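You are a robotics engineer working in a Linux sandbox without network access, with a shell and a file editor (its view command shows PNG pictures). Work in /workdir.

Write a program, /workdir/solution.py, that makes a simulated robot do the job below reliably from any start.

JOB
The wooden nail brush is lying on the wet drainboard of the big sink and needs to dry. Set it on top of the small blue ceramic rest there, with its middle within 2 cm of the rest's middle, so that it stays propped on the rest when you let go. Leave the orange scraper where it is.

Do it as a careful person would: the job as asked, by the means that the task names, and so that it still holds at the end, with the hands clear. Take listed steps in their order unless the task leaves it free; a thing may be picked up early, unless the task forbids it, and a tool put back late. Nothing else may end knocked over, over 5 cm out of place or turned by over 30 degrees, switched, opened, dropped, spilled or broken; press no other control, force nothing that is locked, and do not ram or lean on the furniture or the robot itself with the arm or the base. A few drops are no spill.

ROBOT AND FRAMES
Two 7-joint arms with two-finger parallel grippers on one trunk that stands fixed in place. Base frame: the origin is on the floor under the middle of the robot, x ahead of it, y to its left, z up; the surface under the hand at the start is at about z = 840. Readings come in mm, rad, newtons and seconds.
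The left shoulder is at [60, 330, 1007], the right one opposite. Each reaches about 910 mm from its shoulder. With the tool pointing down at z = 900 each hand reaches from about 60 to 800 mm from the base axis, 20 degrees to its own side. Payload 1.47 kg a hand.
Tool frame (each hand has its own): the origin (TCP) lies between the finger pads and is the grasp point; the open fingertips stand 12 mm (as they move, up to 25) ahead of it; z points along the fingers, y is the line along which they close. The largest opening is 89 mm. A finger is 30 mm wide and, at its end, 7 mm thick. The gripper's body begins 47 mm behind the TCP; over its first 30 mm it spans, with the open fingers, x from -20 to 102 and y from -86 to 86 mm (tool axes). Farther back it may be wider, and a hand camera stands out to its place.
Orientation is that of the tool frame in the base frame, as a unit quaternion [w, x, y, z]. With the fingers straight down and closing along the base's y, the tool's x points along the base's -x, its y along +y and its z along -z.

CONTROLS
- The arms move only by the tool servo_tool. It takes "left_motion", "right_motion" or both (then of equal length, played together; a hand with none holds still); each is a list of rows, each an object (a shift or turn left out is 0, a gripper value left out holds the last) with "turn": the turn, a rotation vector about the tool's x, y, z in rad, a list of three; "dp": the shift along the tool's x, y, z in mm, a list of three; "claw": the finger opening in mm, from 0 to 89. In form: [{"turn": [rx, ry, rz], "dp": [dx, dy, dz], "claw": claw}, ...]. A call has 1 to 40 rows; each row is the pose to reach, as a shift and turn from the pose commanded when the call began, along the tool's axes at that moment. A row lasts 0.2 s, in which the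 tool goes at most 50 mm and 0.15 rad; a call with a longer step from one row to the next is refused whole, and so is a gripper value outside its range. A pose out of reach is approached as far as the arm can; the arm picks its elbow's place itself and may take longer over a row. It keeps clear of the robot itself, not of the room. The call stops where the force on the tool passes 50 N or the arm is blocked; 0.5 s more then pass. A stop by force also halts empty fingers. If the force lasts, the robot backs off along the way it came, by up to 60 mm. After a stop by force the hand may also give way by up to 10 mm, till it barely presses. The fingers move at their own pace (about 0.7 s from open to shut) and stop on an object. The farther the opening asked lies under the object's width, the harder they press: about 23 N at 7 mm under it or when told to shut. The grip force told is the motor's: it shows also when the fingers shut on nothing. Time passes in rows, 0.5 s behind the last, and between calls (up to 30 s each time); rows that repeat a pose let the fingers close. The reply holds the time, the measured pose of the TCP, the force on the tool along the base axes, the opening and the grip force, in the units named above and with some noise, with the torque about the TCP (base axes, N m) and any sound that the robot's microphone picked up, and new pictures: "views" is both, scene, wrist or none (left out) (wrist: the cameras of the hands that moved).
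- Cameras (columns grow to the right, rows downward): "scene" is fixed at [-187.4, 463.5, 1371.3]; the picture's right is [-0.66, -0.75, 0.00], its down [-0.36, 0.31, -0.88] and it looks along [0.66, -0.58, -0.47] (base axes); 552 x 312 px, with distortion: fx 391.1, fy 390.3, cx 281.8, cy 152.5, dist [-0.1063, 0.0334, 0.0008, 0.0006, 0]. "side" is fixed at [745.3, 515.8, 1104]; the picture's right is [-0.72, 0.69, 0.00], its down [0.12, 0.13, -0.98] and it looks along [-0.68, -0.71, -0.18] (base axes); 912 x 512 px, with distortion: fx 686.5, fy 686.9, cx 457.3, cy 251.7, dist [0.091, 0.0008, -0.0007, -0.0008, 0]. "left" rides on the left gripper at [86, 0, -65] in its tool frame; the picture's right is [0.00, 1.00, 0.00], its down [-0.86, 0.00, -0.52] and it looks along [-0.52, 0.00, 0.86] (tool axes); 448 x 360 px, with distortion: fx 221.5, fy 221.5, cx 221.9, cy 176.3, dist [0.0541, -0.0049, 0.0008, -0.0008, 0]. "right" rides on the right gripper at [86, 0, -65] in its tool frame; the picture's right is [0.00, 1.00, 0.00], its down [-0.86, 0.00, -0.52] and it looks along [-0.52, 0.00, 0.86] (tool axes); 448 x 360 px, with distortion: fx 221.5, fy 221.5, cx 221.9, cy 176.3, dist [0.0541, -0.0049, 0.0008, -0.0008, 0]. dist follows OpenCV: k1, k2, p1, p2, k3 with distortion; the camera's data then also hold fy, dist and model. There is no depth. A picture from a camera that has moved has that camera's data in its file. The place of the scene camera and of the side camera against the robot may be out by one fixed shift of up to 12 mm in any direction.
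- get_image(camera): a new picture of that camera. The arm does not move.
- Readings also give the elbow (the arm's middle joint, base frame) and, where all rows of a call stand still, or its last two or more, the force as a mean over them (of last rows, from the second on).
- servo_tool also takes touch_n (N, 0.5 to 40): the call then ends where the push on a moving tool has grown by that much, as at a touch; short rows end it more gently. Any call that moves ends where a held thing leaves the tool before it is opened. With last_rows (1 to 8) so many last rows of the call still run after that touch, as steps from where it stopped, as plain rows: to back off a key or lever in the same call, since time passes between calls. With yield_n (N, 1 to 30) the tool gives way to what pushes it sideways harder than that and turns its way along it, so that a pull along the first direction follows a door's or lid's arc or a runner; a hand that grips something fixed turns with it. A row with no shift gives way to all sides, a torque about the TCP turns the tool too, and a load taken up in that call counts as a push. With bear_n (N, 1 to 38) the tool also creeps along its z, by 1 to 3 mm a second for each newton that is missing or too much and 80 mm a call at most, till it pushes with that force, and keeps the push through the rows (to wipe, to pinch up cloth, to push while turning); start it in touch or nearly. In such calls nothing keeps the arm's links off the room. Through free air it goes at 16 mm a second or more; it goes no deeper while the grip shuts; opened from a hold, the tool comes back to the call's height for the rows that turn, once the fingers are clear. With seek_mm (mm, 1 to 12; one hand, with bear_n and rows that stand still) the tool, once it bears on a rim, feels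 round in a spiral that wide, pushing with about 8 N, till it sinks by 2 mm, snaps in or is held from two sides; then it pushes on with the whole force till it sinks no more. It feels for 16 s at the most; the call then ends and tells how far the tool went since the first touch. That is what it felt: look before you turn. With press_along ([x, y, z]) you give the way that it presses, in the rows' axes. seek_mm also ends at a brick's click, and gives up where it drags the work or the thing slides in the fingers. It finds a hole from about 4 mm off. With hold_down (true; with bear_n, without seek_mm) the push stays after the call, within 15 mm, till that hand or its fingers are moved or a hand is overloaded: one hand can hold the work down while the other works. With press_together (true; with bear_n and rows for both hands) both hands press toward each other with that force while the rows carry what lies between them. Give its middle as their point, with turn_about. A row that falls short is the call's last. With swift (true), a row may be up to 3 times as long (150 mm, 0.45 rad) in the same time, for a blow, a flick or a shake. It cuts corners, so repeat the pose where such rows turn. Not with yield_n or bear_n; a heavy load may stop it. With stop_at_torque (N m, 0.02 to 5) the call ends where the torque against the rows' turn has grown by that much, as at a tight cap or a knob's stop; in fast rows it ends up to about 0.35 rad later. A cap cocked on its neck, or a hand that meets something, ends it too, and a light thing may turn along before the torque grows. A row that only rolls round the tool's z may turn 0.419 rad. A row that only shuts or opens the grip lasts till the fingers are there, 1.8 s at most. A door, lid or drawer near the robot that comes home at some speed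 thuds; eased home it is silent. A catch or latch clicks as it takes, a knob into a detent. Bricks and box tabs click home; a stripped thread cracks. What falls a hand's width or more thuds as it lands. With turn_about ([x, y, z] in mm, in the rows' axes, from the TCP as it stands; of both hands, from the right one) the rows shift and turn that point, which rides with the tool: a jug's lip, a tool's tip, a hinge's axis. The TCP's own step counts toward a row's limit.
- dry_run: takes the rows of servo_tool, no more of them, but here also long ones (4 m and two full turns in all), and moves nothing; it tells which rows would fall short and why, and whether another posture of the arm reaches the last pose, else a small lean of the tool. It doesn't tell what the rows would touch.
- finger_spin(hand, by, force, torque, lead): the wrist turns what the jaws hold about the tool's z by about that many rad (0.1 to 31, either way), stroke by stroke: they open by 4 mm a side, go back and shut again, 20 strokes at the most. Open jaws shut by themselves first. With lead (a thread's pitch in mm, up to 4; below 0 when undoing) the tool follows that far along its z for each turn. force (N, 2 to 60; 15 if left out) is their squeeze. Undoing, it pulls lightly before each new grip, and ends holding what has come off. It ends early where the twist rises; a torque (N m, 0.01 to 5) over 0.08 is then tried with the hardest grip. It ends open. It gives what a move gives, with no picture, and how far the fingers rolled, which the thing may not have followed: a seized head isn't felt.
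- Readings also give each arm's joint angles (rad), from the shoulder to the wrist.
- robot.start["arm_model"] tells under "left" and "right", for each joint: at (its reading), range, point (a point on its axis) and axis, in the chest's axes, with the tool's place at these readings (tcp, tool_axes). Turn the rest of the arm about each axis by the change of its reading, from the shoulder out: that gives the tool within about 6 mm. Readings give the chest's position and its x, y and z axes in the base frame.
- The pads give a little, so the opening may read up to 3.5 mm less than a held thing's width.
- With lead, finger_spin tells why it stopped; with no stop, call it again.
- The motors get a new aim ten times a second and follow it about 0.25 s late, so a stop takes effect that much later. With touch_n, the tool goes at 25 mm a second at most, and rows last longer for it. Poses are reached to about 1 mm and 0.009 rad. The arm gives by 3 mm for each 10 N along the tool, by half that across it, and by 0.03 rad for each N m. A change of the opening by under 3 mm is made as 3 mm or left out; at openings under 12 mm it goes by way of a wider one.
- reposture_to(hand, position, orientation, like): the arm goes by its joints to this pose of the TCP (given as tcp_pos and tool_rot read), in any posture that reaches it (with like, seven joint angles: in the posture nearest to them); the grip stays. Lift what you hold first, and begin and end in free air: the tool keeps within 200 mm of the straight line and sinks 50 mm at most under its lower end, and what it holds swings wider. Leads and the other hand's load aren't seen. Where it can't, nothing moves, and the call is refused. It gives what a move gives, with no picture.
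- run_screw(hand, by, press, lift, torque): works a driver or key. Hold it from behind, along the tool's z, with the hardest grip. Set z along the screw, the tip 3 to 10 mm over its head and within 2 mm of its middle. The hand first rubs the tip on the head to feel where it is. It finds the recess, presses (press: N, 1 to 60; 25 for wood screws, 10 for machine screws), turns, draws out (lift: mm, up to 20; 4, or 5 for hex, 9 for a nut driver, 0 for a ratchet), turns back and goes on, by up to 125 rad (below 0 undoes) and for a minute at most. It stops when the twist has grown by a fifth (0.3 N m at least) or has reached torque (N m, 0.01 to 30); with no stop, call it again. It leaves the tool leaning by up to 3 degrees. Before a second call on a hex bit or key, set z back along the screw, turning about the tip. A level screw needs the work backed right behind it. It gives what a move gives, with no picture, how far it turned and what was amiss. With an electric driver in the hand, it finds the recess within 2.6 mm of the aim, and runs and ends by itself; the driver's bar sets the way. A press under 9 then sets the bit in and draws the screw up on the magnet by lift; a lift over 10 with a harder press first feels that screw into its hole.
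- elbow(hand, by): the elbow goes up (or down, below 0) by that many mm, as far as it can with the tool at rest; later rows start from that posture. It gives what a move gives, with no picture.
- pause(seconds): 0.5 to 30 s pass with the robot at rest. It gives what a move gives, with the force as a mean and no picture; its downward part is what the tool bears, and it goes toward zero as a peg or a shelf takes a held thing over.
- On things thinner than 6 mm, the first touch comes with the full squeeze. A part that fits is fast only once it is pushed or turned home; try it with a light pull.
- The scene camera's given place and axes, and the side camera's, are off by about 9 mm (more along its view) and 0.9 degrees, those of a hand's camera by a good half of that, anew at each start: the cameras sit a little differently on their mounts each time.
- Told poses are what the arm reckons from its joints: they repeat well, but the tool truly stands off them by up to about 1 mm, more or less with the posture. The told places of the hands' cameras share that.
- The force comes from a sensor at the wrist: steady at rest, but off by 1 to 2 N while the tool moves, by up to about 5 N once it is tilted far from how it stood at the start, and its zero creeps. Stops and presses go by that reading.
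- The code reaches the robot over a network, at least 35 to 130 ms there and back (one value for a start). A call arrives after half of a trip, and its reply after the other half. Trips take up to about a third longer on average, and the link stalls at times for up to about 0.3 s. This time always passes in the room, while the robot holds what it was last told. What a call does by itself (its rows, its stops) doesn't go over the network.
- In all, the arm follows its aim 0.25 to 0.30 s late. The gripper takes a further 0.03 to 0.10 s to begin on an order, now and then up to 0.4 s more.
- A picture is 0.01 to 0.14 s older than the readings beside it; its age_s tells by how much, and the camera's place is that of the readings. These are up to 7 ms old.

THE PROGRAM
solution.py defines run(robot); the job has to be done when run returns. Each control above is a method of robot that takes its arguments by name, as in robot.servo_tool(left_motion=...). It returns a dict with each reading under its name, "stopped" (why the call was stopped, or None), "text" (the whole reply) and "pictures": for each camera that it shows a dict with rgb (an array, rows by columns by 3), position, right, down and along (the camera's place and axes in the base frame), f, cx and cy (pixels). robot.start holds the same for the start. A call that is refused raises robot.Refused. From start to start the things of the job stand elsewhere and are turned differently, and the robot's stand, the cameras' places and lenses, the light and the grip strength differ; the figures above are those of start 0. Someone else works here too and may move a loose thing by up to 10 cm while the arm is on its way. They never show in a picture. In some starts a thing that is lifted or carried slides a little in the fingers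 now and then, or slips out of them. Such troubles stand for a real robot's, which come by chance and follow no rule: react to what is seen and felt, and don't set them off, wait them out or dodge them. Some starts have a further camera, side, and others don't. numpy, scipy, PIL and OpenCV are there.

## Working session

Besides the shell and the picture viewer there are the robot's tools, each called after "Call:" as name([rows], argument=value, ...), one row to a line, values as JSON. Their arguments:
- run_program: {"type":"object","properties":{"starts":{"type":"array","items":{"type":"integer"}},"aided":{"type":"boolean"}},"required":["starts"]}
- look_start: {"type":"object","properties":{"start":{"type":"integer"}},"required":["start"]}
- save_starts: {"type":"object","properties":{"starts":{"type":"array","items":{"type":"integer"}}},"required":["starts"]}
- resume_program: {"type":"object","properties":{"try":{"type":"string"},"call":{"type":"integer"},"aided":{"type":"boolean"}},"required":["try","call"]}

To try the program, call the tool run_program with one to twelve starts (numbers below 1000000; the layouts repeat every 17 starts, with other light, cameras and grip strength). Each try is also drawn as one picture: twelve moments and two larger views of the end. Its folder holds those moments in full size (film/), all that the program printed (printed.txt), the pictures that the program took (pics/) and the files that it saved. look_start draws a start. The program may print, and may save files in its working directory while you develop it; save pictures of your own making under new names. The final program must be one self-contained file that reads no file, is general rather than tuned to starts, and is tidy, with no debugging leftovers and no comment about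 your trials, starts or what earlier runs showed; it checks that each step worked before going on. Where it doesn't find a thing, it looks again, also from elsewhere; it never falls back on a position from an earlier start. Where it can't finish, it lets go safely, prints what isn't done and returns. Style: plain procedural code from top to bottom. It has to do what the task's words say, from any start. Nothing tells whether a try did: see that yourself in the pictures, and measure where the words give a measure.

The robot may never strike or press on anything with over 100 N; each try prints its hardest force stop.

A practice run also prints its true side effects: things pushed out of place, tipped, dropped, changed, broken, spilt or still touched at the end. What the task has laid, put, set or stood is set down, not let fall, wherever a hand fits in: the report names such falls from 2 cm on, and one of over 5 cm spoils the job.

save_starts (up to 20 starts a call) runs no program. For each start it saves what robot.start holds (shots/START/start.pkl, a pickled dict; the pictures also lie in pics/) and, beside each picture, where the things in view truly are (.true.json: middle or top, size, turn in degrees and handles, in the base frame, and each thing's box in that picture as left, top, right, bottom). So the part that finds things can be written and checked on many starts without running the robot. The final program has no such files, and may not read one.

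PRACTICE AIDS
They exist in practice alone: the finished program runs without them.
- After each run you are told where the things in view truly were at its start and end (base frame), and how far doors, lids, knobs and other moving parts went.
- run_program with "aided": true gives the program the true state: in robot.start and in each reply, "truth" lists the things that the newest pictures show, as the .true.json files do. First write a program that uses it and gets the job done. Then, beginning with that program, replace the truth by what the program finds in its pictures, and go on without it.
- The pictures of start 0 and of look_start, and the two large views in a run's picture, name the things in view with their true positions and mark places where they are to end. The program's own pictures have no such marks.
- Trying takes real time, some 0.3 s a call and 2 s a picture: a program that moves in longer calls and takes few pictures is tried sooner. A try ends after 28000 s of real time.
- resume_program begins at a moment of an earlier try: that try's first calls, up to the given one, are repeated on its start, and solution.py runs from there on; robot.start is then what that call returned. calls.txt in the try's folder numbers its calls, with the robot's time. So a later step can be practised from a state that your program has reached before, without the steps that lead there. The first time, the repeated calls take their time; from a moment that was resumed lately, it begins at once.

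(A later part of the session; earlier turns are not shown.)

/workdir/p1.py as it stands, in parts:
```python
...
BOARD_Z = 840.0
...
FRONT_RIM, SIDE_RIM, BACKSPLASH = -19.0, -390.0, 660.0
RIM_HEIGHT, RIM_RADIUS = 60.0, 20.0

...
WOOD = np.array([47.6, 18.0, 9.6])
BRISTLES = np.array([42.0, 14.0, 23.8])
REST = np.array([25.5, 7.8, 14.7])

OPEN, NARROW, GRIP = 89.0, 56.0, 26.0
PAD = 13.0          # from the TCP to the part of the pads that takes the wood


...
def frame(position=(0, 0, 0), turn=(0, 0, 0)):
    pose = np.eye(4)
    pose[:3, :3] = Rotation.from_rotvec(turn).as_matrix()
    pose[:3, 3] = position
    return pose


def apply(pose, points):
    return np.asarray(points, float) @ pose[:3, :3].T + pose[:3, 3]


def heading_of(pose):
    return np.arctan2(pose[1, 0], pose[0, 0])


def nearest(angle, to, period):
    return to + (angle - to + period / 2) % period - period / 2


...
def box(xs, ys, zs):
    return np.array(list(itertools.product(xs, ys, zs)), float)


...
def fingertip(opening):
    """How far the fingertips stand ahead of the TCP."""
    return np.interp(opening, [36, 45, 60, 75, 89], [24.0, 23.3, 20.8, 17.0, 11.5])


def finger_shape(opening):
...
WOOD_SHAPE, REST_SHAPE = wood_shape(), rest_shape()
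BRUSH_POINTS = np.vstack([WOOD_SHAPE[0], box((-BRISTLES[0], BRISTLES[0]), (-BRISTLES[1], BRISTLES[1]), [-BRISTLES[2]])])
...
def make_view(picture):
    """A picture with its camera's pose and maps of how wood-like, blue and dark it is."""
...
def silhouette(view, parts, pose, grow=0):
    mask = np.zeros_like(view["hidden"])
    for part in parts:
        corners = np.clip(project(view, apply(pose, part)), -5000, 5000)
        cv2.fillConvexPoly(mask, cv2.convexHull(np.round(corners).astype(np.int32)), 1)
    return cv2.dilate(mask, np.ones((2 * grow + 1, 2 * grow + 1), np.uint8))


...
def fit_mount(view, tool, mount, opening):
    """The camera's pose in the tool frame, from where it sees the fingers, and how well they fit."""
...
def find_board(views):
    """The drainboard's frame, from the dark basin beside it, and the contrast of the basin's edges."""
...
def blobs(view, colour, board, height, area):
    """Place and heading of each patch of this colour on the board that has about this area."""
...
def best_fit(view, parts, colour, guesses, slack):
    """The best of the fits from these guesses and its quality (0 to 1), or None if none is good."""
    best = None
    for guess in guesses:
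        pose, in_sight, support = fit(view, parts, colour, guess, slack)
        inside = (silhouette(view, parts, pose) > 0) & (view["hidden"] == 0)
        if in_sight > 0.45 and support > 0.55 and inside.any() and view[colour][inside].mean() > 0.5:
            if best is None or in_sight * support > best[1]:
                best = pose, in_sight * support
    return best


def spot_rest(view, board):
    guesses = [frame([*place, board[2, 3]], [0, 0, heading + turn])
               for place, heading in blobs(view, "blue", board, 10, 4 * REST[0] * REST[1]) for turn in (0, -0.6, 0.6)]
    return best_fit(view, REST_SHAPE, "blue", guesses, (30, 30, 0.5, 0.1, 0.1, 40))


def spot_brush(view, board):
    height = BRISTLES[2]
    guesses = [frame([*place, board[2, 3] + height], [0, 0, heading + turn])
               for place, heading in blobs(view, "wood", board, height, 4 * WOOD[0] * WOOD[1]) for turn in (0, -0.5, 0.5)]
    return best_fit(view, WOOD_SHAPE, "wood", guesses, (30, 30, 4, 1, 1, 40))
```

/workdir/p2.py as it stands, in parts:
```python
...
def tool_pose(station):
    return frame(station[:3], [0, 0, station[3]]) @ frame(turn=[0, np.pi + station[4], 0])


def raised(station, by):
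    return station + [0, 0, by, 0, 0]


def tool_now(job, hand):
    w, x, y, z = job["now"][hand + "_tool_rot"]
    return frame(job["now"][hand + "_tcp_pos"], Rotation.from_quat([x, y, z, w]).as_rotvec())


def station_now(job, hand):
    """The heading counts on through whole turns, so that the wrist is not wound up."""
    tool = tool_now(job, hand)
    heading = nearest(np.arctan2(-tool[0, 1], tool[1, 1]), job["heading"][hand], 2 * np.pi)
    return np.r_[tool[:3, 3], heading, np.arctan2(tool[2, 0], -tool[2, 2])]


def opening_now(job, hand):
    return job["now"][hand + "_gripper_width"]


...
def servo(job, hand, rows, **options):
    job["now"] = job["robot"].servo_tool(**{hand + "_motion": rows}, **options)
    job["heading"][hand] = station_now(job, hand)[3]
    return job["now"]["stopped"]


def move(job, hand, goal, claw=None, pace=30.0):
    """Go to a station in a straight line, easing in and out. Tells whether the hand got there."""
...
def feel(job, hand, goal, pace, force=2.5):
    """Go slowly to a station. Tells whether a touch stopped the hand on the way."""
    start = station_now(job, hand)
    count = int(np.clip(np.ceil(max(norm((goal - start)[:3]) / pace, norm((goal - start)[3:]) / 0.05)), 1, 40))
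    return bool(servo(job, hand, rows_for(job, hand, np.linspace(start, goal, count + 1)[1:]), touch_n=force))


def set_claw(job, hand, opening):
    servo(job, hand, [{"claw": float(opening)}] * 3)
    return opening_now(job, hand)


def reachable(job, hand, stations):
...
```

```bash
cd /workdir; head -12 runs/005_start11/printed.txt; python3 - <<'E'
s=open('p1.py').read()
s=s.replace('''RIM_HEIGHT, RIM_RADIUS = 60.0, 20.0''','RIM_HEIGHT, RIM_RADIUS = 60.0, 26.0')
s=s.replace('''OPEN, NARROW, GRIP = 89.0, 56.0, 26.0
PAD = 13.0          # from the TCP to the part of the pads that takes the wood
''','''OPEN, GRIP = 89.0, 26.0
PAD = 13.0                  # from the TCP to the part of the pads that takes the wood
SHOULDER = {"left": (60, 330, 1007), "right": (60, -330, 1007)}
OTHER = {"left": "right", "right": "left"}
LOOK_HEIGHT = 110.0         # of the empty hand over its grasp, for looking and travelling
CARRY_HEIGHT = 30.0         # of the carried brush over its place on the rest
''')
s=s[:s.index('def spot_rest')]+'''def spot_rest(view, board):
    guesses = [frame([*place, board[2, 3]], [0, 0, heading + turn])
               for place, heading in blobs(view, "blue", board, 10, 4 * REST[0] * REST[1]) for turn in (0, -0.6, 0.6)]
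    return best_fit(view, REST_SHAPE, "blue", guesses, (30, 30, 0.5, 0.1, 0.1, 40))


def spot_brush(view, board):
    """The brush may stand on the board or on the rest, or lie on its back or side."""
    guesses = []
    for height, roll in ((BRISTLES[2], 0), (BRISTLES[2] + REST[2], 0), (WOOD[2], 0), (WOOD[1], np.pi / 2)):
        for place, heading in blobs(view, "wood", board, height + 5, 4 * WOOD[0] * WOOD[1]):
            guesses += [frame([*place, board[2, 3] + height], [0, 0, heading + turn]) @ frame(turn=[roll, 0, 0])
                        for turn in (0, -0.4, 0.4)]
    return best_fit(view, WOOD_SHAPE, "wood", guesses, (30, 8, 8, 4, 6, 20))


SPOT = {"brush": spot_brush, "rest": spot_rest}
'''
s=s.replace('''    """The best of the fits from these guesses and its quality (0 to 1), or None if none is good."""
    best = None
''','''    """The best of the fits from these guesses and its quality (0 to 1); the pose is None if none is good."""
    best = None, 0.0
''').replace('''            if best is None or in_sight * support > best[1]:
                best = pose, in_sight * support
''','''            if in_sight * support > best[1] + 0.03:
                best = pose, in_sight * support
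            if support > 0.9:
                break
''')
open('p1.py','w').write(s)
E
cat > p3.py <<'E'


# ---------------------------------------------------------------- planning

def hand_points(opening):
    """Points on the outside of the hand, in the tool frame."""
    tip, half = fingertip(opening), opening / 2
    profile = [(8, 0), (8, 7), (8, 14), (10.7, 15), (10.7, 26), (11, 37), (17, 42), (30, 58), (44, 72)]
    fingers = [box((-15, 0, 15), (-half - out, half + out), [tip - up]) for out, up in profile]
    return np.vstack(fingers + [box((-38, 38), (-50, 0, 50), [-47]), box((70, 102), (-20, 20), [-47]),
                                box([-68], (-20, 20), [-72]), box((-55, 55), (-55, 55), (-150, -280))])


def clearance(job, station, opening, hold=None, shifts=((0, 0, 0),)):
    """How far the hand and what it holds stay from the rim and the backsplash, for each shift of the station."""
    points = hand_points(opening)
    if hold is not None:
        points = np.vstack([points, apply(hold, BRUSH_POINTS)])
    points = apply(tool_pose(station), points) + np.asarray(shifts, float)[:, None]
    x, y, z = np.moveaxis(apply(inv(job["board"]), points), -1, 0)
    inside = np.minimum(x - FRONT_RIM, y - SIDE_RIM) + RIM_RADIUS
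    above = z - RIM_HEIGHT + RIM_RADIUS
    rim = np.hypot(np.maximum(inside, 0), np.maximum(above, 0)) + np.minimum(np.maximum(inside, above), 0)
    return np.minimum(rim - RIM_RADIUS, BACKSPLASH - x).min(1)


def widest_opening(job, station, openings):
    return next((opening for opening in openings if clearance(job, station, opening)[0] > 4), openings[-1])


def strain(job, hand, station):
    """A cost that rises as the arm nears its full stretch or the wrist the end of its roll."""
    shoulder = apply(inv(tool_pose(station)), SHOULDER[hand])
    stretch = np.hypot(norm(shoulder[:2]) - 76, shoulder[2] + 247)
    now = station_now(job, hand)
    bearing = [np.arctan2(s[1] - SHOULDER[hand][1], s[0] - SHOULDER[hand][0]) for s in (now, station)]
    turn = station[3] - now[3] - (bearing[1] - bearing[0])
    roll = job["now"][hand + "_joint angles"][6] + (turn if hand == "left" else -turn)
    return 0.4 * max(stretch - 600, 0) + 20 * max(stretch - 635, 0) + 60 * max(abs(roll) - 2.7, 0)


def new_hold(lean):
    """The brush's pose in the tool frame when the hand takes it at its middle with this lean."""
    return frame([0, 0, PAD]) @ inv(tool_pose([0, 0, 3, 0, lean]))


def station_for(hold, middle, heading):
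    """The station at which the held brush lies level, with its middle here."""
    tool = frame(middle, [0, 0, heading]) @ inv(hold)
    heading = nearest(np.arctan2(-tool[0, 1], tool[1, 1]), heading, 2 * np.pi)
    return np.r_[tool[:3, 3], heading, np.arctan2(tool[2, 0], -tool[2, 2])]


def viewpoint(station):
    """Over a station on the rest and drawn back, so that the camera sees the rest past the brush."""
    back = 66 + 35 * station[4]
    return station + [back * np.cos(station[3]), back * np.sin(station[3]), CARRY_HEIGHT, 0, 0]


def placings(job, hand, hold):
    """Costs and stations for laying the brush on the rest.

    Best is lengthwise and centred; near the rim or the end of the reach it may go askew or a little off centre.
    """
    rest = job["rest"]
    offsets = box(np.linspace(-12, 12, 9), np.linspace(-3, 3, 5), [0])
    shifts = offsets @ rest[:3, :3].T
    middle = apply(rest, [0, 0, REST[2] + BRISTLES[2]])
    first = nearest(heading_of(rest), job["heading"][hand], np.pi)
    options = []
    for step in range(-36, 37):
        station = station_for(hold, middle, first + step * np.pi / 18)
        cost = strain(job, hand, station) + strain(job, hand, viewpoint(station)) + 14 * abs(np.sin(step * np.pi / 18))
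        if cost < 150:
            room = clearance(job, station, 42, hold, shifts) - job["margin"]
            costs = cost + abs(offsets) @ [0.7, 3.5, 0] + 2 * np.maximum(10 - room, 0) + 10 * np.maximum(2 - room, 0)
            options.append((costs.min(), station + np.r_[shifts[costs.argmin()], 0, 0]))
    return options


def grasps(job, hand):
    """Plans for the whole job with this hand, best first: cost, hold, grasp station and station on the rest."""
    brush, heading = job["brush"], job["heading"][hand]
    plans = []
    for lean in (0.0, 0.25, 0.45, 0.62):
        hold = new_hold(lean)
        ends = placings(job, hand, hold)
        for half_turns in range(-2, 3):
            grasp = station_for(hold, brush[:3, 3], nearest(heading_of(brush), heading, np.pi) + half_turns * np.pi)
            cost = (40 * lean + 2 * abs(grasp[3] - heading) + strain(job, hand, grasp)
                    + strain(job, hand, raised(grasp, LOOK_HEIGHT)) + 4 * max(8 - clearance(job, grasp, 46)[0], 0))
            plans += [(cost + end_cost + 3 * abs(end[3] - grasp[3]), hold, grasp, end) for end_cost, end in ends]
    return sorted((plan for plan in plans if plan[0] < 400), key=lambda plan: plan[0])


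def choose_grasp(job, hand):
    for _, hold, grasp, end in grasps(job, hand)[:40]:
        if reachable(job, hand, [raised(grasp, LOOK_HEIGHT), grasp, raised(grasp, 60), viewpoint(end), end]):
            return hold, grasp
    return None


def choose_placing(job, hand):
    heading = job["heading"][hand]
    options = sorted(placings(job, hand, job["hold"]), key=lambda option: option[0] + 6 * abs(option[1][3] - heading))
    return next((end for _, end in options[:20] if reachable(job, hand, [viewpoint(end), end])), None)


# ---------------------------------------------------------------- looking

def hand_view(job, hand, picture):
    """A view of a hand camera. Open fingers in sight tell how the camera sits on its mount."""
    view, tool, opening = make_view(picture), tool_now(job, hand), opening_now(job, hand)
    mount = job["mounts"].setdefault(hand, {"told": inv(tool) @ view["pose"], "fitted": None, "support": 0.35})
    if opening > OPEN - 2 and mount["support"] < 0.95:
        fitted, support = fit_mount(view, tool, mount["told"], opening)
        if support > mount["support"]:
            mount.update(fitted=fitted, support=support)
    view["tool"] = tool
    view["pose"] = tool @ (mount["told"] if mount["fitted"] is None else mount["fitted"])
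    knuckles = [box((-18, 18), s * (opening / 2 + np.array([-2, 25])), fingertip(opening) - np.array([36, 60]))
                for s in (-1, 1)]
    view["hidden"] = silhouette(view, finger_shape(opening) + knuckles, tool, grow=2)
    return view


def look(job, hand):
    servo(job, hand, [{"dp": [0, 0, 0]}], views="wrist")
    return hand_view(job, hand, job["now"]["pictures"][hand])


def fixed_views(job):
    names = [name for name in job["robot"].start["pictures"] if name not in SHOULDER]
    return [make_view(job["robot"].get_image(camera=name)["pictures"][name]) for name in names]


def spot_in(job, thing, views):
    """The thing's pose from the view that shows it best; the hand cameras are the more exact."""
    best, best_quality = None, 0.0
    for view in views:
        pose, quality = SPOT[thing](view, job["board"])
        quality *= 1.0 if "tool" in view else 0.7
        if quality > best_quality:
            best, best_quality = pose, quality
    return best


def travel(job, hand, goal, claw=OPEN):
    """Take the empty hand to a station by way of the air over the rim."""
    start = station_now(job, hand)
    safe = job["board"][2, 3] + RIM_HEIGHT + 60
    if start[2] < safe:
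        move(job, hand, raised(start, safe - start[2]), pace=15)
    return move(job, hand, goal, claw)


def use_hand(job, hand):
    """Make room for this hand: the other goes out to its own side."""
    if job["hand"] != hand:
        idle = OTHER[hand]
        travel(job, idle, np.array([300, np.sign(SHOULDER[idle][1]) * 450, 1100, job["heading"][idle], 0]))
        job["hand"] = hand


def look_over(job, hand, point, height):
    """A view of a point of the board from above, with the hand turned only as far as its wrist needs."""
    options = []
    for heading in job["heading"][hand] + np.radians(np.arange(-180, 181, 30)):
        for back in (0.3 * height, 0.7 * height, 1.2 * height):
            station = np.array([point[0] - back * np.cos(heading), point[1] - back * np.sin(heading),
                                job["board"][2, 3] + height, heading, 0])
            if clearance(job, station, OPEN)[0] > 40 and station[0] > 250:
                cost = strain(job, hand, station) + 8 * abs(heading - job["heading"][hand]) + 0.05 * back
                options.append((cost, station))
    for _, station in sorted(options, key=lambda option: option[0])[:8]:
        if reachable(job, hand, [station]):
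            travel(job, hand, station)
            break
    return look(job, hand)


def search(job, thing):
    """Look for a thing with all cameras, and then from places along the board."""
    hand = job["hand"] or "right"
    views = [look(job, "left"), look(job, "right")] + fixed_views(job)
    job[thing] = spot_in(job, thing, views)
    for x, y in ((150, -195), (400, -195), (580, -195), (60, -320), (60, -70), (330, -330), (330, -60)):
        if job[thing] is None:
            use_hand(job, hand)
            job[thing] = spot_in(job, thing, [look_over(job, hand, apply(job["board"], [x, y, 0]), 220)])
    return job[thing] is not None


def survey(job):
    """Find the board, the brush and the rest in the first pictures, and the board from elsewhere if need be."""
    pictures = job["robot"].start["pictures"]
    job["overviews"] = [hand_view(job, hand, pictures[hand]) for hand in SHOULDER]
    fixed = [make_view(picture) for name, picture in pictures.items() if name not in SHOULDER]
    job["board"], contrast = find_board(job["overviews"])
    for hand, y in (("left", 200), ("right", -100)):
        if contrast < 0.2:
            use_hand(job, hand)
            travel(job, hand, np.array([380, y, 1200, job["heading"][hand], 0]))
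            job["overviews"].append(look(job, hand))
            job["board"], contrast = find_board(job["overviews"])
    for thing in SPOT:
        job[thing] = spot_in(job, thing, job["overviews"] + fixed)
    return contrast >= 0.2


def same_place(a, b, distance, angle):
    return norm(a[:3, 3] - b[:3, 3]) < distance and abs(a[:3, 0] @ b[:3, 0]) > np.cos(angle)


def holding(job, hand):
    return GRIP + 3 < opening_now(job, hand) < 2 * WOOD[1] + 5 and job["now"][hand + "_grasp_force"] > 4


def see_hold(job, view):
    """Update where the brush sits in the fingers, and mask it in the view. Tells whether it is there."""
    near = view["tool"] @ job["hold"]
    guesses = [near @ frame([x, 0, z], [0, pitch, 0])
               for pitch in (0, -0.25, 0.25) for z in (0, -10) for x in (0, -14, 14)]
    brush, _ = best_fit(view, WOOD_SHAPE, "wood", guesses, (12, 1, 8, 0.3, 12, 0.5))
    if brush is None:
        return False
    job["hold"], job["brush"] = inv(view["tool"]) @ brush, brush
    view["hidden"] |= silhouette(view, [BRUSH_POINTS], brush, grow=1)
    return True


# ---------------------------------------------------------------- the steps of the job

def pick_up(job, hand, hold, grasp):
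    """Come down on the brush in stages, looking at each, and take it. Tells whether it is in the hand."""
    opening = widest_opening(job, grasp, (58, 52, 47, 43))
    for height in (LOOK_HEIGHT, 42, 0):
        if height == LOOK_HEIGHT:
            arrived = travel(job, hand, raised(grasp, height))
        elif height:
            arrived = move(job, hand, raised(grasp, height), opening, pace=15)
        else:
            move(job, hand, raised(grasp, 36), pace=5)
            arrived = not feel(job, hand, grasp, pace=3.5, force=4) or station_now(job, hand)[2] < grasp[2] + 4
        view, expected = look(job, hand), job["brush"]
        job["brush"], _ = spot_brush(view, job["board"])
        if not arrived or job["brush"] is None or not same_place(job["brush"], expected, 6 + height / 6, 0.15):
            print("The brush is not where it was, or the way to it is blocked; looking again.")
            return False
        grasp = station_for(hold, job["brush"][:3, 3], nearest(heading_of(job["brush"]), grasp[3], np.pi))
    set_claw(job, hand, GRIP)
    job["hold"], job["origin"] = hold, station_now(job, hand)
    if holding(job, hand) and see_hold(job, look(job, hand)):
        return True
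    print("The fingers did not get the brush; trying again.")
    set_claw(job, hand, opening)
    job["brush"] = None
    return False


def carry(job, hand, goal):
    """Carry the brush to a station, no higher than it takes to clear the rest and the rim."""
    start = station_now(job, hand)
    for extra in (0, 12, 24, 36):
        path = np.linspace(raised(start, goal[2] + extra - start[2]), raised(goal, extra), 15)
        if min(clearance(job, station, 2 * WOOD[1], job["hold"])[0] for station in path) > 5:
            break
    if path[0][2] > start[2] + 3:
        move(job, hand, path[0], pace=10)
    return holding(job, hand) and move(job, hand, path[-1], pace=20) and holding(job, hand)


def find_rest_while_holding(job, hand):
    """Look at the rest past the brush. Tells whether the hand camera shows it whole and where it was expected."""
    view, expected = look(job, hand), job["rest"]
    if not (holding(job, hand) and see_hold(job, view)):
        return False
    job["rest"], quality = spot_rest(view, job["board"])
    if job["rest"] is not None:
        return quality > 0.6 and same_place(job["rest"], expected, 15, 0.3)
    print("The rest is not where it was; looking for it.")
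    job["rest"] = spot_in(job, "rest", fixed_views(job))
    return False


def over_rest(job, brush):
    """Whether the brush's middle is well inside the rest's top, at the height of lying on it."""
    x, y, z = apply(inv(job["rest"]), brush[:3, 3])
    return abs(x) < 16 and abs(y) < 5.5 and abs(z - REST[2] - BRISTLES[2]) < 6 and brush[2, 2] > np.cos(0.12)


def lower_onto_rest(job, hand, end):
    """Lower the brush till it touches. Tells whether it is the rest that bears it, in the right place."""
    planned = tool_pose(end) @ job["hold"]
    if not carry(job, hand, raised(end, 14)):
        return False
    view = look(job, hand)
    if not see_hold(job, view):
        return False
    elsewhere, quality = spot_rest(view, job["board"])
    if quality > 0.6 and not same_place(elsewhere, job["rest"], 6, 0.3):
        job["rest"] = elsewhere
        return False
    end = station_for(job["hold"], planned[:3, 3], nearest(heading_of(planned), end[3], 2 * np.pi))
    move(job, hand, raised(end, max(station_now(job, hand)[2] - end[2], 14)), pace=5)
    touched = feel(job, hand, raised(end, 5), pace=3) or feel(job, hand, raised(end, -7), pace=0.8, force=2)
    if not (holding(job, hand) and see_hold(job, look(job, hand))):
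        return False
    if touched and job["brush"][2, 3] > planned[2, 3] + 4:
        job["margin"] += 3
        return False
    return touched and over_rest(job, job["brush"])


def let_go(job, hand):
    """Open a little and see whether the brush stays put; if it tips, take hold of it again."""
    before = job["brush"]
    set_claw(job, hand, widest_opening(job, station_now(job, hand), (48, 45, 42)))
    after, _ = best_fit(look(job, hand), WOOD_SHAPE, "wood", [before], (6, 6, 3, 2, 8, 6))
    if after is not None and norm(after[:2, 3] - before[:2, 3]) < 2.5 and over_rest(job, after):
        job["hold"] = None
        return True
    print("The brush does not stay put; taking hold of it again.")
    set_claw(job, hand, GRIP)
    return False


def set_on_rest(job, hand):
    """Bring the held brush to the rest and leave it there. Tells whether that worked."""
    for _ in range(8):
        if job["rest"] is None or not holding(job, hand):
            break
        end = choose_placing(job, hand)
        if end is None:
            break
        carry(job, hand, viewpoint(end))
        if find_rest_while_holding(job, hand):
            end = choose_placing(job, hand)
            if end is not None and lower_onto_rest(job, hand, end) and let_go(job, hand):
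                return True
    return False


def put_back(job, hand):
    """Set the brush down where it was taken, if it is still in the hand, and open the fingers."""
    if holding(job, hand):
        print("Setting the brush down again.")
        origin = job["origin"]
        if carry(job, hand, raised(origin, REST[2] + CARRY_HEIGHT)):
            feel(job, hand, raised(origin, -20), pace=2)
    else:
        print("The brush has slipped out of the fingers; looking for it.")
    set_claw(job, hand, widest_opening(job, station_now(job, hand), (52, 47, 43)))
    job["hold"] = job["brush"] = None


def stays_on_rest(job, hand):
    """Draw the hand clear, wait, and see whether the brush lies on the rest."""
    above = raised(station_now(job, hand), LOOK_HEIGHT - 20)
    move(job, hand, raised(station_now(job, hand), 30), pace=6)
    move(job, hand, above, pace=15)
    set_claw(job, hand, OPEN)
    job["robot"].pause(seconds=1.5)
    view = look(job, hand)
    job["brush"], _ = spot_brush(view, job["board"])
    uncovered, quality = spot_rest(view, job["board"])
    if quality > 0.7:
        job["rest"] = uncovered
    return job["brush"] is not None and over_rest(job, job["brush"])


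def get_ready(job):
    """Choose the hand and its grasp. A hand that is new to the job first takes a look over the board."""
    plans = {hand: grasps(job, hand) for hand in SHOULDER}
    hands = sorted((hand for hand in plans if plans[hand]), key=lambda hand: plans[hand][0][0] + 25 * (hand != job["hand"]))
    for hand in hands:
        use_hand(job, hand)
        if hand not in job["checked"]:
            job["checked"].add(hand)
            view = look_over(job, hand, apply(job["board"], [220, -195, 0]), 200)
            job["overviews"].append(view)
            job["board"], _ = find_board(job["overviews"])
            for thing in SPOT:
                pose, quality = SPOT[thing](view, job["board"])
                if quality > 0.75:
                    job[thing] = pose
        plan = choose_grasp(job, hand)
        if plan is not None:
            return hand, *plan
    return None


def do_job(job):
    """Returns what is not done, or None."""
    if not survey(job):
        return "the drainboard was not found"
    for _ in range(12):
        for thing in SPOT:
            if job[thing] is None and not search(job, thing):
                return f"the {thing} was not found"
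        plan = get_ready(job)
        if plan is None:
            return "neither hand reaches both the brush and the rest"
        hand, hold, grasp = plan
        if not pick_up(job, hand, hold, grasp):
            travel(job, hand, raised(station_now(job, hand), max(grasp[2] + LOOK_HEIGHT - station_now(job, hand)[2], 0)))
        elif not set_on_rest(job, hand):
            put_back(job, hand)
            travel(job, hand, raised(station_now(job, hand), LOOK_HEIGHT))
        elif stays_on_rest(job, hand):
            return None
    return "the brush would not stay on the rest"


def run(robot):
    job = {"robot": robot, "now": robot.start, "heading": {"left": 0.0, "right": 0.0}, "mounts": {},
           "hand": None, "checked": set(), "hold": None, "margin": 0.0}
    trouble = do_job(job)
    if job["hand"]:
        here = station_now(job, job["hand"])
        travel(job, job["hand"], raised(here, max(BOARD_Z + 180 - here[2], 0)))
    print(f"Not done: {trouble}." if trouble else "The brush lies on the rest.")
E
cat > dbg.py <<'E'


# ---- DEV LOGGING
def _wrap():
    import functools, time
    g=globals(); last={}
    def err(pose,name):
        t=last.get(name)
        if pose is None: return 'None'
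        s=f"{np.round(pose[:3,3],1)} h{np.degrees(heading_of(pose)):.1f} tilt{np.degrees(np.arccos(min(1,abs(pose[2,2])))):.1f}"
        if t: s+=f" ERR {np.round(pose[:3,3]-t['centre']-[0,0,6.8] if name=='nail brush' else pose[:3,3]-t['centre']+[0,0,7.3],1)} {np.degrees(nearest(heading_of(pose)-np.radians(t['yaw']),0,np.pi)):.1f} truetilt {t['tilt']}"
        return s
    def mk(name):
        f=g[name]
        def w(*a,**k):
            r=f(*a,**k)
            job=a[0] if isinstance(a[0],dict) and 'robot' in a[0] else None
            if name=='servo':
                for t in job['now'].get('truth',[]): last[t['name']]=t
                if r: print(f"   [{job['now']['time']:.1f}] stopped: {r[:110]}",np.round(station_now(job,a[1]),2))
            elif name in('spot_brush','spot_rest'): print('   ',name,'hand' if 'tool' in a[0] else 'fixed',err(r[0],'nail brush' if name=='spot_brush' else 'chopstick rest'),f'q{r[1]:.2f}')
            elif name=='see_hold': print('    hold',r,np.round(job['hold'][:3,3],1),f"pitch {np.degrees(np.arctan2(job['hold'][2,0],-job['hold'][0,0])):.1f} w {opening_now(job,job['hand'])}",err(job['brush'],'nail brush'))
            elif name=='fit_mount': print('    mount',np.round((inv(a[2])@r[0])[:3,3],1),round(r[1],2))
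            elif name=='find_board': print('    board',np.round(r[0][:2,3],1),round(np.degrees(heading_of(r[0])),1),round(r[1],2))
            elif name=='reachable':
                if not r: print('    unreachable',np.round(a[2][-1],2))
            elif name=='choose_placing': print(f"[{job['now']['time']:.1f}]",name,None if r is None else (np.round(r,2),'room',np.round(clearance(job,r,42,job['hold']),1),'off',np.round(apply(inv(job['rest']),(tool_pose(r)@job['hold'])[:3,3]),1),'phi',round(np.degrees(nearest(r[3]-heading_of(job['rest']),0,np.pi)))))
            elif name=='get_ready': print(f"[{job['now']['time']:.1f}]",name,r and (r[0],np.round(r[2],2)))
            else: print(f"[{job['now']['time']:.1f}]",name,r)
            return r
        g[name]=w
    for n in 'servo spot_brush spot_rest see_hold fit_mount find_board reachable choose_placing get_ready pick_up carry lower_onto_rest let_go stays_on_rest search put_back'.split(): mk(n)
    SPOT.update(brush=g['spot_brush'],rest=g['spot_rest'])
    r0=g['run']
    def run(robot):
        np.set_printoptions(suppress=True)
        for t in robot.start.get('truth',[]): last[t['name']]=t
        import io,contextlib
        buf=io.StringIO()
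        try:
            with contextlib.redirect_stdout(buf): r0(robot)
        finally:
            open('log.txt','w').write(buf.getvalue())
            print('\n'.join(l for l in buf.getvalue().splitlines() if l[:1] not in '[ '))
    g['run']=run
_wrap()
E
cat p1.py p2.py p3.py > prog.py; cat prog.py dbg.py > solution.py; python3 -c "import solution"
```

```text
30 True
60 True
90 True
-180 True
-270 True
-300 True
-340 True
-400 True
width 36.0 25.4
hover ([540.0, -38.0, 891.0], -165.0, 0, [874.0, 908.0]) ([541.0, -38.0, 847.0], -165.0, 0)
touch True 855.4 [0.3, 0.2, 0.1]
touch ([541.0, -38.0, 872.0], -165.0, 0, [855.0, 889.0]) ([541.0, -38.0, 848.0], -165.0, 0)
```

Call:
run_program(starts=[0,1], aided=true)

```text
start 0: the program ran to its end; ended at 47 s after 33 calls; force stops 0; side effects: none; picture: runs/006_start0/film.png
truly, at the start (base frame, mm): nail brush middle [333.0, -35.0, 857.0], turned -180.0 degrees; chopstick rest middle [359.0, 134.0, 847.0], turned -17.0 degrees; dough scraper middle [549.0, 20.0, 841.0], turned 180.0 degrees
truly, at the end (base frame, mm): nail brush middle [359.0, 133.0, 872.0], turned 164.0 degrees; chopstick rest middle [359.0, 134.0, 847.0], turned -17.0 degrees; dough scraper middle [549.0, 20.0, 841.0], turned 180.0 degrees
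The brush lies on the rest.

start 1: the program ran to its end; ended at 61 s after 41 calls; force stops 0; side effects: none; picture: runs/006_start1/film.png
truly, at the start (base frame, mm): nail brush middle [563.0, 84.0, 857.0], turned -180.0 degrees; chopstick rest middle [426.0, 144.0, 847.0], turned -40.0 degrees; dough scraper middle [526.0, 20.0, 841.0], turned 180.0 degrees
truly, at the end (base frame, mm): nail brush middle [426.0, 143.0, 872.0], turned 140.0 degrees; chopstick rest middle [426.0, 144.0, 847.0], turned -40.0 degrees; dough scraper middle [526.0, 20.0, 841.0], turned 180.0 degrees
truly, parts that move: sanitize bay drain poppet slides from 0 (shut) to 22 (open) mm: -0 at the start, -0 to -0 on the way, -0 at the end
The brush is not where it was, or the way to it is blocked; looking again.
The brush lies on the rest.
```

```bash
cd /workdir && ls -la && wc -l p1.py p2.py p3.py dbg.py && cat p1.py
```

```text
total 192
drwxr-xr-x  7 agent agent  4096 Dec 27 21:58 .
drwxr-xr-x 22 root  root   4096 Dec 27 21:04 ..
-rw-r--r--  1 agent agent  2058 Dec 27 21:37 calib.pkl
-rw-r--r--  1 agent agent  1999 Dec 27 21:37 calib.py
-rw-r--r--  1 agent agent  2482 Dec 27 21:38 calibf.py
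-rw-r--r--  1 agent agent  5372 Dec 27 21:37 core.py
-rw-r--r--  1 agent agent  2910 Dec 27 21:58 dbg.py
-rw-r--r--  1 agent agent   922 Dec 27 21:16 dev.py
-rw-r--r--  1 agent agent   824 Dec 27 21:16 lib0.py
-rw-r--r--  1 agent agent   873 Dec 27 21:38 ob.py
-rw-r--r--  1 agent agent   887 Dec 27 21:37 ov.py
-rw-r--r--  1 agent agent 15427 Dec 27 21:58 p1.py
-rw-r--r--  1 agent agent  3150 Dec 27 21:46 p2.py
-rw-r--r--  1 agent agent 19432 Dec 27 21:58 p3.py
drwxr-xr-x  2 agent agent  4096 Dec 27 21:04 pics
-rw-r--r--  1 agent agent 38009 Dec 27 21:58 prog.py
drwxr-xr-x 14 agent agent  4096 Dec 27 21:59 runs
drwxr-xr-x 19 agent agent  4096 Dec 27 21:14 shots
-rw-r--r--  1 agent agent 40919 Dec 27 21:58 solution.py
drwxr-xr-x  3 agent agent  4096 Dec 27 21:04 start0
-rw-r--r--  1 agent agent  1383 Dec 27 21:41 t1.py
drwxr-xr-x  2 agent agent  4096 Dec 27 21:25 v
  326 p1.py
   83 p2.py
  422 p3.py
   46 dbg.py
  877 total
"""Set the wooden nail brush on the blue ceramic rest on the drainboard.

Lengths are in mm and angles in rad. Poses are 4 x 4 matrices. A "station" of a hand is
[x, y, z, heading, lean]: the TCP's place, the turn about the vertical, and the lean about
the closing line that raises the hand camera.
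"""
import itertools

import cv2
import numpy as np
from numpy.linalg import inv, norm
from scipy.ndimage import map_coordinates
from scipy.optimize import least_squares
from scipy.spatial.transform import Rotation

# The drainboard's frame lies at the basin's near corner: x to the back, y into the basin.
BOARD_Z = 840.0
BASIN_LENGTH = 594.0
FRONT_RIM, SIDE_RIM, BACKSPLASH = -19.0, -390.0, 660.0
RIM_HEIGHT, RIM_RADIUS = 60.0, 26.0

# The brush's frame lies in the middle of its wooden block, the rest's under its middle.
WOOD = np.array([47.6, 18.0, 9.6])
BRISTLES = np.array([42.0, 14.0, 23.8])
REST = np.array([25.5, 7.8, 14.7])

OPEN, GRIP = 89.0, 26.0
PAD = 13.0                  # from the TCP to the part of the pads that takes the wood
SHOULDER = {"left": (60, 330, 1007), "right": (60, -330, 1007)}
OTHER = {"left": "right", "right": "left"}
LOOK_HEIGHT = 110.0         # of the empty hand over its grasp, for looking and travelling
CARRY_HEIGHT = 30.0         # of the carried brush over its place on the rest


# ---------------------------------------------------------------- geometry

def frame(position=(0, 0, 0), turn=(0, 0, 0)):
    pose = np.eye(4)
    pose[:3, :3] = Rotation.from_rotvec(turn).as_matrix()
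    pose[:3, 3] = position
    return pose


def apply(pose, points):
    return np.asarray(points, float) @ pose[:3, :3].T + pose[:3, 3]


def heading_of(pose):
    return np.arctan2(pose[1, 0], pose[0, 0])


def nearest(angle, to, period):
    return to + (angle - to + period / 2) % period - period / 2


def ramp(value, zero, one):
    return np.clip((value - zero) / (one - zero), 0, 1)


def box(xs, ys, zs):
    return np.array(list(itertools.product(xs, ys, zs)), float)


def wood_shape():
    """A shape is a list of convex parts, each given by its corners."""
    corner, edge = 12.5, 3.2
    around, up = np.meshgrid(np.radians(np.arange(7.5, 360, 15)), np.radians([-90, -45, -1, 1, 45, 90]))
    radius = corner - edge + edge * np.cos(up)
    rounding = np.stack([radius * np.cos(around), radius * np.sin(around), edge * np.sin(up)], -1).reshape(-1, 3)
    return [rounding + np.sign(rounding) * (WOOD - [corner, corner, edge])]


def rest_shape():
    sides = (-REST[1], REST[1])
    parts = [box((-10, 10), sides, (0, 9.6))]
    for s in (-1, 1):
        parts.append(np.vstack([box([10 * s], sides, (0, 9.6)), box([23 * s], sides, [0]),
                                box([REST[0] * s], sides, [REST[2] - 0.5])]))
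    return parts


def fingertip(opening):
    """How far the fingertips stand ahead of the TCP."""
    return np.interp(opening, [36, 45, 60, 75, 89], [24.0, 23.3, 20.8, 17.0, 11.5])


def finger_shape(opening):
    tip, parts = fingertip(opening), []
    for s in (-1, 1):
        y = s * (opening / 2 + np.array([0.2, 1.7, 8.0, 10.7]))
        parts += [box((-14.9, 13.3), y[[0, 2]], (tip - 50, tip - 0.2)),
                  box((-15.0, 14.4), y[[1, 2]], (tip - 50, tip)),
                  box((-15.0, 12.3), y[[1, 3]], (tip - 50, tip - 14.7))]
    return parts


WOOD_SHAPE, REST_SHAPE = wood_shape(), rest_shape()
BRUSH_POINTS = np.vstack([WOOD_SHAPE[0], box((-BRISTLES[0], BRISTLES[0]), (-BRISTLES[1], BRISTLES[1]), [-BRISTLES[2]])])


# ---------------------------------------------------------------- pictures

def make_view(picture):
    """A picture with its camera's pose and maps of how wood-like, blue and dark it is."""
    view = {key: picture[key] for key in ("f", "cx", "cy")}
    view["fy"], view["dist"] = picture.get("fy", picture["f"]), picture.get("dist", np.zeros(5))
    axes = np.array([picture["right"], picture["down"], picture["along"]], float).T
    view["pose"] = frame(picture["position"], Rotation.from_matrix(axes).as_rotvec())
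    view["image"] = cv2.GaussianBlur(picture["rgb"].astype(np.float32), (0, 0), 0.7)
    log = np.log(view["image"] + 8)
    red, yellow, light = log[..., 0] - log[..., 1], log[..., 1] - log[..., 2], view["image"].mean(-1)
    steel = (light >= np.percentile(light, 45)) & (light < 240) & (abs(red) < 0.2) & (abs(yellow) < 0.25)
    if steel.sum() < 100:
        steel = light >= 0
    red, yellow = red - np.median(red[steel]), yellow - np.median(yellow[steel])
    view["light"] = light = light / (np.median(light[steel]) + 1)
    view["wood"] = ramp(yellow, 0.10, 0.22) * ramp(red, 0.42, 0.32) * ramp(light, 0.25, 0.40)
    view["blue"] = ramp(-red - yellow, 0.25, 0.65) * ramp(light, 0.10, 0.20)
    view["dark"] = ramp(light, 0.55, 0.33)
    view["hidden"] = np.zeros(light.shape, np.uint8)
    return view


def project(view, points):
    """Pixels of points given in the base frame."""
    local = (points - view["pose"][:3, 3]) @ view["pose"][:3, :3]
    depth = np.maximum(local[..., 2], 5.0)
    x, y = local[..., 0] / depth, local[..., 1] / depth
    k1, k2, p1, p2, k3 = view["dist"]
    r = np.minimum(x * x + y * y, 2.0)
    gain = 1 + r * (k1 + r * (k2 + r * k3))
    u = x * gain + 2 * p1 * x * y + p2 * (r + 2 * x * x)
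    v = y * gain + 2 * p2 * x * y + p1 * (r + 2 * y * y)
    return np.stack([view["f"] * u + view["cx"], view["fy"] * v + view["cy"]], -1)


def onto_level(view, pixels, z):
    """Where the rays through these pixels meet the level z."""
    lens = np.array([[view["f"], 0, view["cx"]], [0, view["fy"], view["cy"]], [0, 0, 1]])
    flat = cv2.undistortPoints(pixels.astype(float)[:, None], lens, np.array(view["dist"], float))[:, 0]
    rays = np.c_[flat, np.ones(len(flat))] @ view["pose"][:3, :3].T
    origin = view["pose"][:3, 3]
    return origin + rays * (z - origin[2]) / np.minimum(rays[:, 2:], -0.01)


def sample(image, pixels, outside=0):
    return map_coordinates(image, [pixels[..., 1], pixels[..., 0]], order=1, cval=outside, output=np.float32)


def silhouette(view, parts, pose, grow=0):
    mask = np.zeros_like(view["hidden"])
    for part in parts:
        corners = np.clip(project(view, apply(pose, part)), -5000, 5000)
        cv2.fillConvexPoly(mask, cv2.convexHull(np.round(corners).astype(np.int32)), 1)
    return cv2.dilate(mask, np.ones((2 * grow + 1, 2 * grow + 1), np.uint8))


def outline(view, parts, pose):
    """Points of a shape (in its own frame) on its outline in the picture, and the outward normals."""
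    rings = []
    for part in parts:
        corners = project(view, apply(pose, part))
        order = cv2.convexHull(corners.astype(np.float32), returnPoints=False)[:, 0]
        along = np.roll(corners[order], -1, 0) - corners[order]
        length = norm(along, axis=1) + 1e-9
        rings.append((part[order], corners[order], length, along[:, ::-1] * [1, -1] / length[:, None]))
    points, normals = [], []
    for k, (corners, _, length, out) in enumerate(rings):
        ends = np.cumsum(length)
        way = np.linspace(0, ends[-1], int(np.clip(ends[-1] / 2, 24, 200)), endpoint=False)
        side = np.searchsorted(ends, way)
        back = ((ends[side] - way) / length[side])[:, None]
        own = corners[side] * back + np.roll(corners, -1, 0)[side] * (1 - back)
        beyond = project(view, apply(pose, own)) + out[side]
        free = np.ones(len(own), bool)
        for _, pixels, _, other in rings[:k] + rings[k + 1:]:
            free &= (beyond @ other.T - (pixels * other).sum(1)).max(1) > 0
        points.append(own[free])
        normals.append(out[side][free])
    return np.vstack(points), np.vstack(normals)


def find_edges(view, colour, pixels, normals, reach):
    """Along each normal, the sharpest edge at which the colour ends, and whether there is one."""
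    steps = np.arange(-reach - 2, reach + 2.1, 0.5)
    rays = pixels[:, None] + steps[:, None] * normals[:, None]
    like = sample(view[colour], rays)
    shade = np.stack([sample(view["image"][..., c], rays) for c in range(3)], -1)
    slope = norm(shade[:, 5:-3] - shade[:, 3:-5], axis=2)
    blocked = sample(view["hidden"], rays, outside=1) > 0
    score = slope * ramp(like[:, :-8] - like[:, 8:], 0.2, 0.6) * ~(blocked[:, :-8] | blocked[:, 8:])
    row, best = np.arange(len(score)), np.clip(score.argmax(1), 1, score.shape[1] - 2)
    before, peak, after = (slope[row, best + k] for k in (-1, 0, 1))
    fine = np.clip(0.5 * (after - before) / np.maximum(2 * peak - before - after, 1e-3), -1, 1)
    return pixels + (steps[4:-4][best] + 0.5 * fine)[:, None] * normals, score[row, best] > 4


def fit(view, parts, colour, guess, slack, reaches=(10, 6, 4, 2)):
    """Fit a shape's outline to the picture's edges.

    slack: how far the guess may be out along (mm) and about (degrees) its own axes.
    Returns the pose, the share of the outline in sight, and the share of that which lies on edges.
    """
    unit = np.r_[slack[:3], np.radians(slack[3:])]
    change = np.zeros(6)

    def moved(change):
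        return guess @ frame(*np.split(change * unit, 2))

    def misfit(change, points, normals, edges, scale):
        gap = ((project(view, apply(moved(change), points)) - edges) * normals).sum(1) / scale
        return np.r_[0.6 * np.sign(gap) * np.sqrt(np.log1p(gap ** 2)), change]

    for reach in reaches:
        points, normals = outline(view, parts, moved(change))
        pixels = project(view, apply(moved(change), points))
        edges, found = find_edges(view, colour, pixels, normals, reach)
        if found.sum() < 8:
            return moved(change), 0.0, 0.0
        change = least_squares(misfit, change, max_nfev=15,
                               args=(points[found], normals[found], edges[found], max(0.7, reach / 4))).x
    pixels = project(view, apply(moved(change), points))
    in_sight = sample(view["hidden"], pixels + 2 * normals, outside=1) == 0
    on_edge = found & (abs(((pixels - edges) * normals).sum(1)) < 1.5)
    return moved(change), in_sight.mean(), (on_edge & in_sight).sum() / max(in_sight.sum(), 1)


def fit_mount(view, tool, mount, opening):
    """The camera's pose in the tool frame, from where it sees the fingers, and how well they fit."""
    camera = tool @ mount
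    view = dict(view, pose=camera)
    fingers = [apply(inv(mount), part) for part in finger_shape(opening)]
    view["hidden"] = silhouette(view, [box((-30, 30), (-80, 80), (-36, -24))], tool)
    fits = [fit(view, fingers, "dark", camera @ frame([0, 0, ahead]), (5, 5, 6, 0.7, 0.7, 0.7), (24, 14, 8, 4, 2))
            for ahead in (0, -8, 8)]
    seen, _, support = max(fits, key=lambda result: result[2])
    return mount @ inv(seen) @ camera, support


def find_board(views):
    """The drainboard's frame, from the dark basin beside it, and the contrast of the basin's edges."""
    cell, corner = 2.0, np.array([-100.0, -900.0])
    grid = np.stack(np.meshgrid(corner[0] + cell * np.arange(700), corner[1] + cell * np.arange(900), [BOARD_Z],
                                indexing="ij"), -1)[:, :, 0]
    total, count = np.zeros(grid.shape[:2]), np.zeros(grid.shape[:2])
    for view in views:
        pixels = project(view, grid)
        seen = sample(view["hidden"], pixels, outside=1) == 0
        total += seen * np.log(np.clip(sample(view["light"], pixels), 0.2, 1.2))
        count += seen
    top = np.pad(np.where(count > 0, total / np.maximum(count, 1), np.nan), 1, constant_values=np.nan)

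    def brightness(places, points):
        cos, sin = np.cos(places[:, 2:]), np.sin(places[:, 2:])
        x = places[:, :1] + cos * points[:, 0] - sin * points[:, 1]
        y = places[:, 1:2] + sin * points[:, 0] + cos * points[:, 1]
        return top[np.clip((x - corner[0]) / cell + 1.5, 0, top.shape[0] - 1).astype(int),
                   np.clip((y - corner[1]) / cell + 1.5, 0, top.shape[1] - 1).astype(int)]

    long_side, short_side = np.linspace(20, BASIN_LENGTH - 20, 20), np.linspace(20, 240, 8)
    edge = np.vstack([box(long_side, [0], [0]), box((0, BASIN_LENGTH), short_side, [0])])[:, :2]
    inward = np.array([[0, 1]] * 20 + [[1, 0]] * 8 + [[-1, 0]] * 8)
    middle = box(long_side[::4], (-300, -180, -60), [0])[:, :2]
    best = np.array([350.0, 200.0, 0.0])
    for step, turn, counts in ((12, 3, (25, 40, 25)), (4, 1, (5, 5, 4)), (1.5, 0.3, (4, 4, 4))):
        places = best + box(*(np.arange(-n, n + 1) for n in counts)) * [step, step, np.radians(turn)]
        band = inward * (step + 1.5)
        contrast = np.nansum(np.clip(brightness(places, edge - band) - brightness(places, edge + band), -0.8, 0.8), 1)
        score = contrast + np.nansum(np.minimum(brightness(places, middle) + 0.4, 0), 1)
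        best = places[score.argmax()]
    return frame([best[0], best[1], BOARD_Z], [0, 0, best[2]]), contrast[score.argmax()] / len(edge)


def on_board(board, point, margin=0.0):
    x, y, _ = apply(inv(board), point)
    return FRONT_RIM + margin < x < BACKSPLASH - margin and SIDE_RIM + margin < y < -margin


def blobs(view, colour, board, height, area):
    """Place and heading of each patch of this colour on the board that has about this area."""
    mask = ((view[colour] > 0.5) & (view["hidden"] == 0)).astype(np.uint8)
    mask = cv2.morphologyEx(mask, cv2.MORPH_OPEN, np.ones((3, 3), np.uint8))
    found = []
    for contour in cv2.findContours(mask, cv2.RETR_EXTERNAL, cv2.CHAIN_APPROX_NONE)[0]:
        if len(contour) < 16:
            continue
        flat = onto_level(view, contour[:, 0], board[2, 3] + height)[:, :2].astype(np.float32)
        moments = cv2.moments(flat)
        if 0.2 * area < moments["m00"] < 4 * area:
            place = np.array([moments["m10"], moments["m01"]]) / moments["m00"]
            if on_board(board, [*place, 0], -10):
                found.append((place, 0.5 * np.arctan2(2 * moments["mu11"], moments["mu20"] - moments["mu02"])))
    return found


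def best_fit(view, parts, colour, guesses, slack):
    """The best of the fits from these guesses and its quality (0 to 1); the pose is None if none is good."""
    best = None, 0.0
    for guess in guesses:
        pose, in_sight, support = fit(view, parts, colour, guess, slack)
        inside = (silhouette(view, parts, pose) > 0) & (view["hidden"] == 0)
        if in_sight > 0.45 and support > 0.55 and inside.any() and view[colour][inside].mean() > 0.5:
            if in_sight * support > best[1] + 0.03:
                best = pose, in_sight * support
            if support > 0.9:
                break
    return best


def spot_rest(view, board):
    guesses = [frame([*place, board[2, 3]], [0, 0, heading + turn])
               for place, heading in blobs(view, "blue", board, 10, 4 * REST[0] * REST[1]) for turn in (0, -0.6, 0.6)]
    return best_fit(view, REST_SHAPE, "blue", guesses, (30, 30, 0.5, 0.1, 0.1, 40))


def spot_brush(view, board):
    """The brush may stand on the board or on the rest, or lie on its back or side."""
    guesses = []
    for height, roll in ((BRISTLES[2], 0), (BRISTLES[2] + REST[2], 0), (WOOD[2], 0), (WOOD[1], np.pi / 2)):
        for place, heading in blobs(view, "wood", board, height + 5, 4 * WOOD[0] * WOOD[1]):
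            guesses += [frame([*place, board[2, 3] + height], [0, 0, heading + turn]) @ frame(turn=[roll, 0, 0])
                        for turn in (0, -0.4, 0.4)]
    return best_fit(view, WOOD_SHAPE, "wood", guesses, (30, 8, 8, 4, 6, 20))


SPOT = {"brush": spot_brush, "rest": spot_rest}
```

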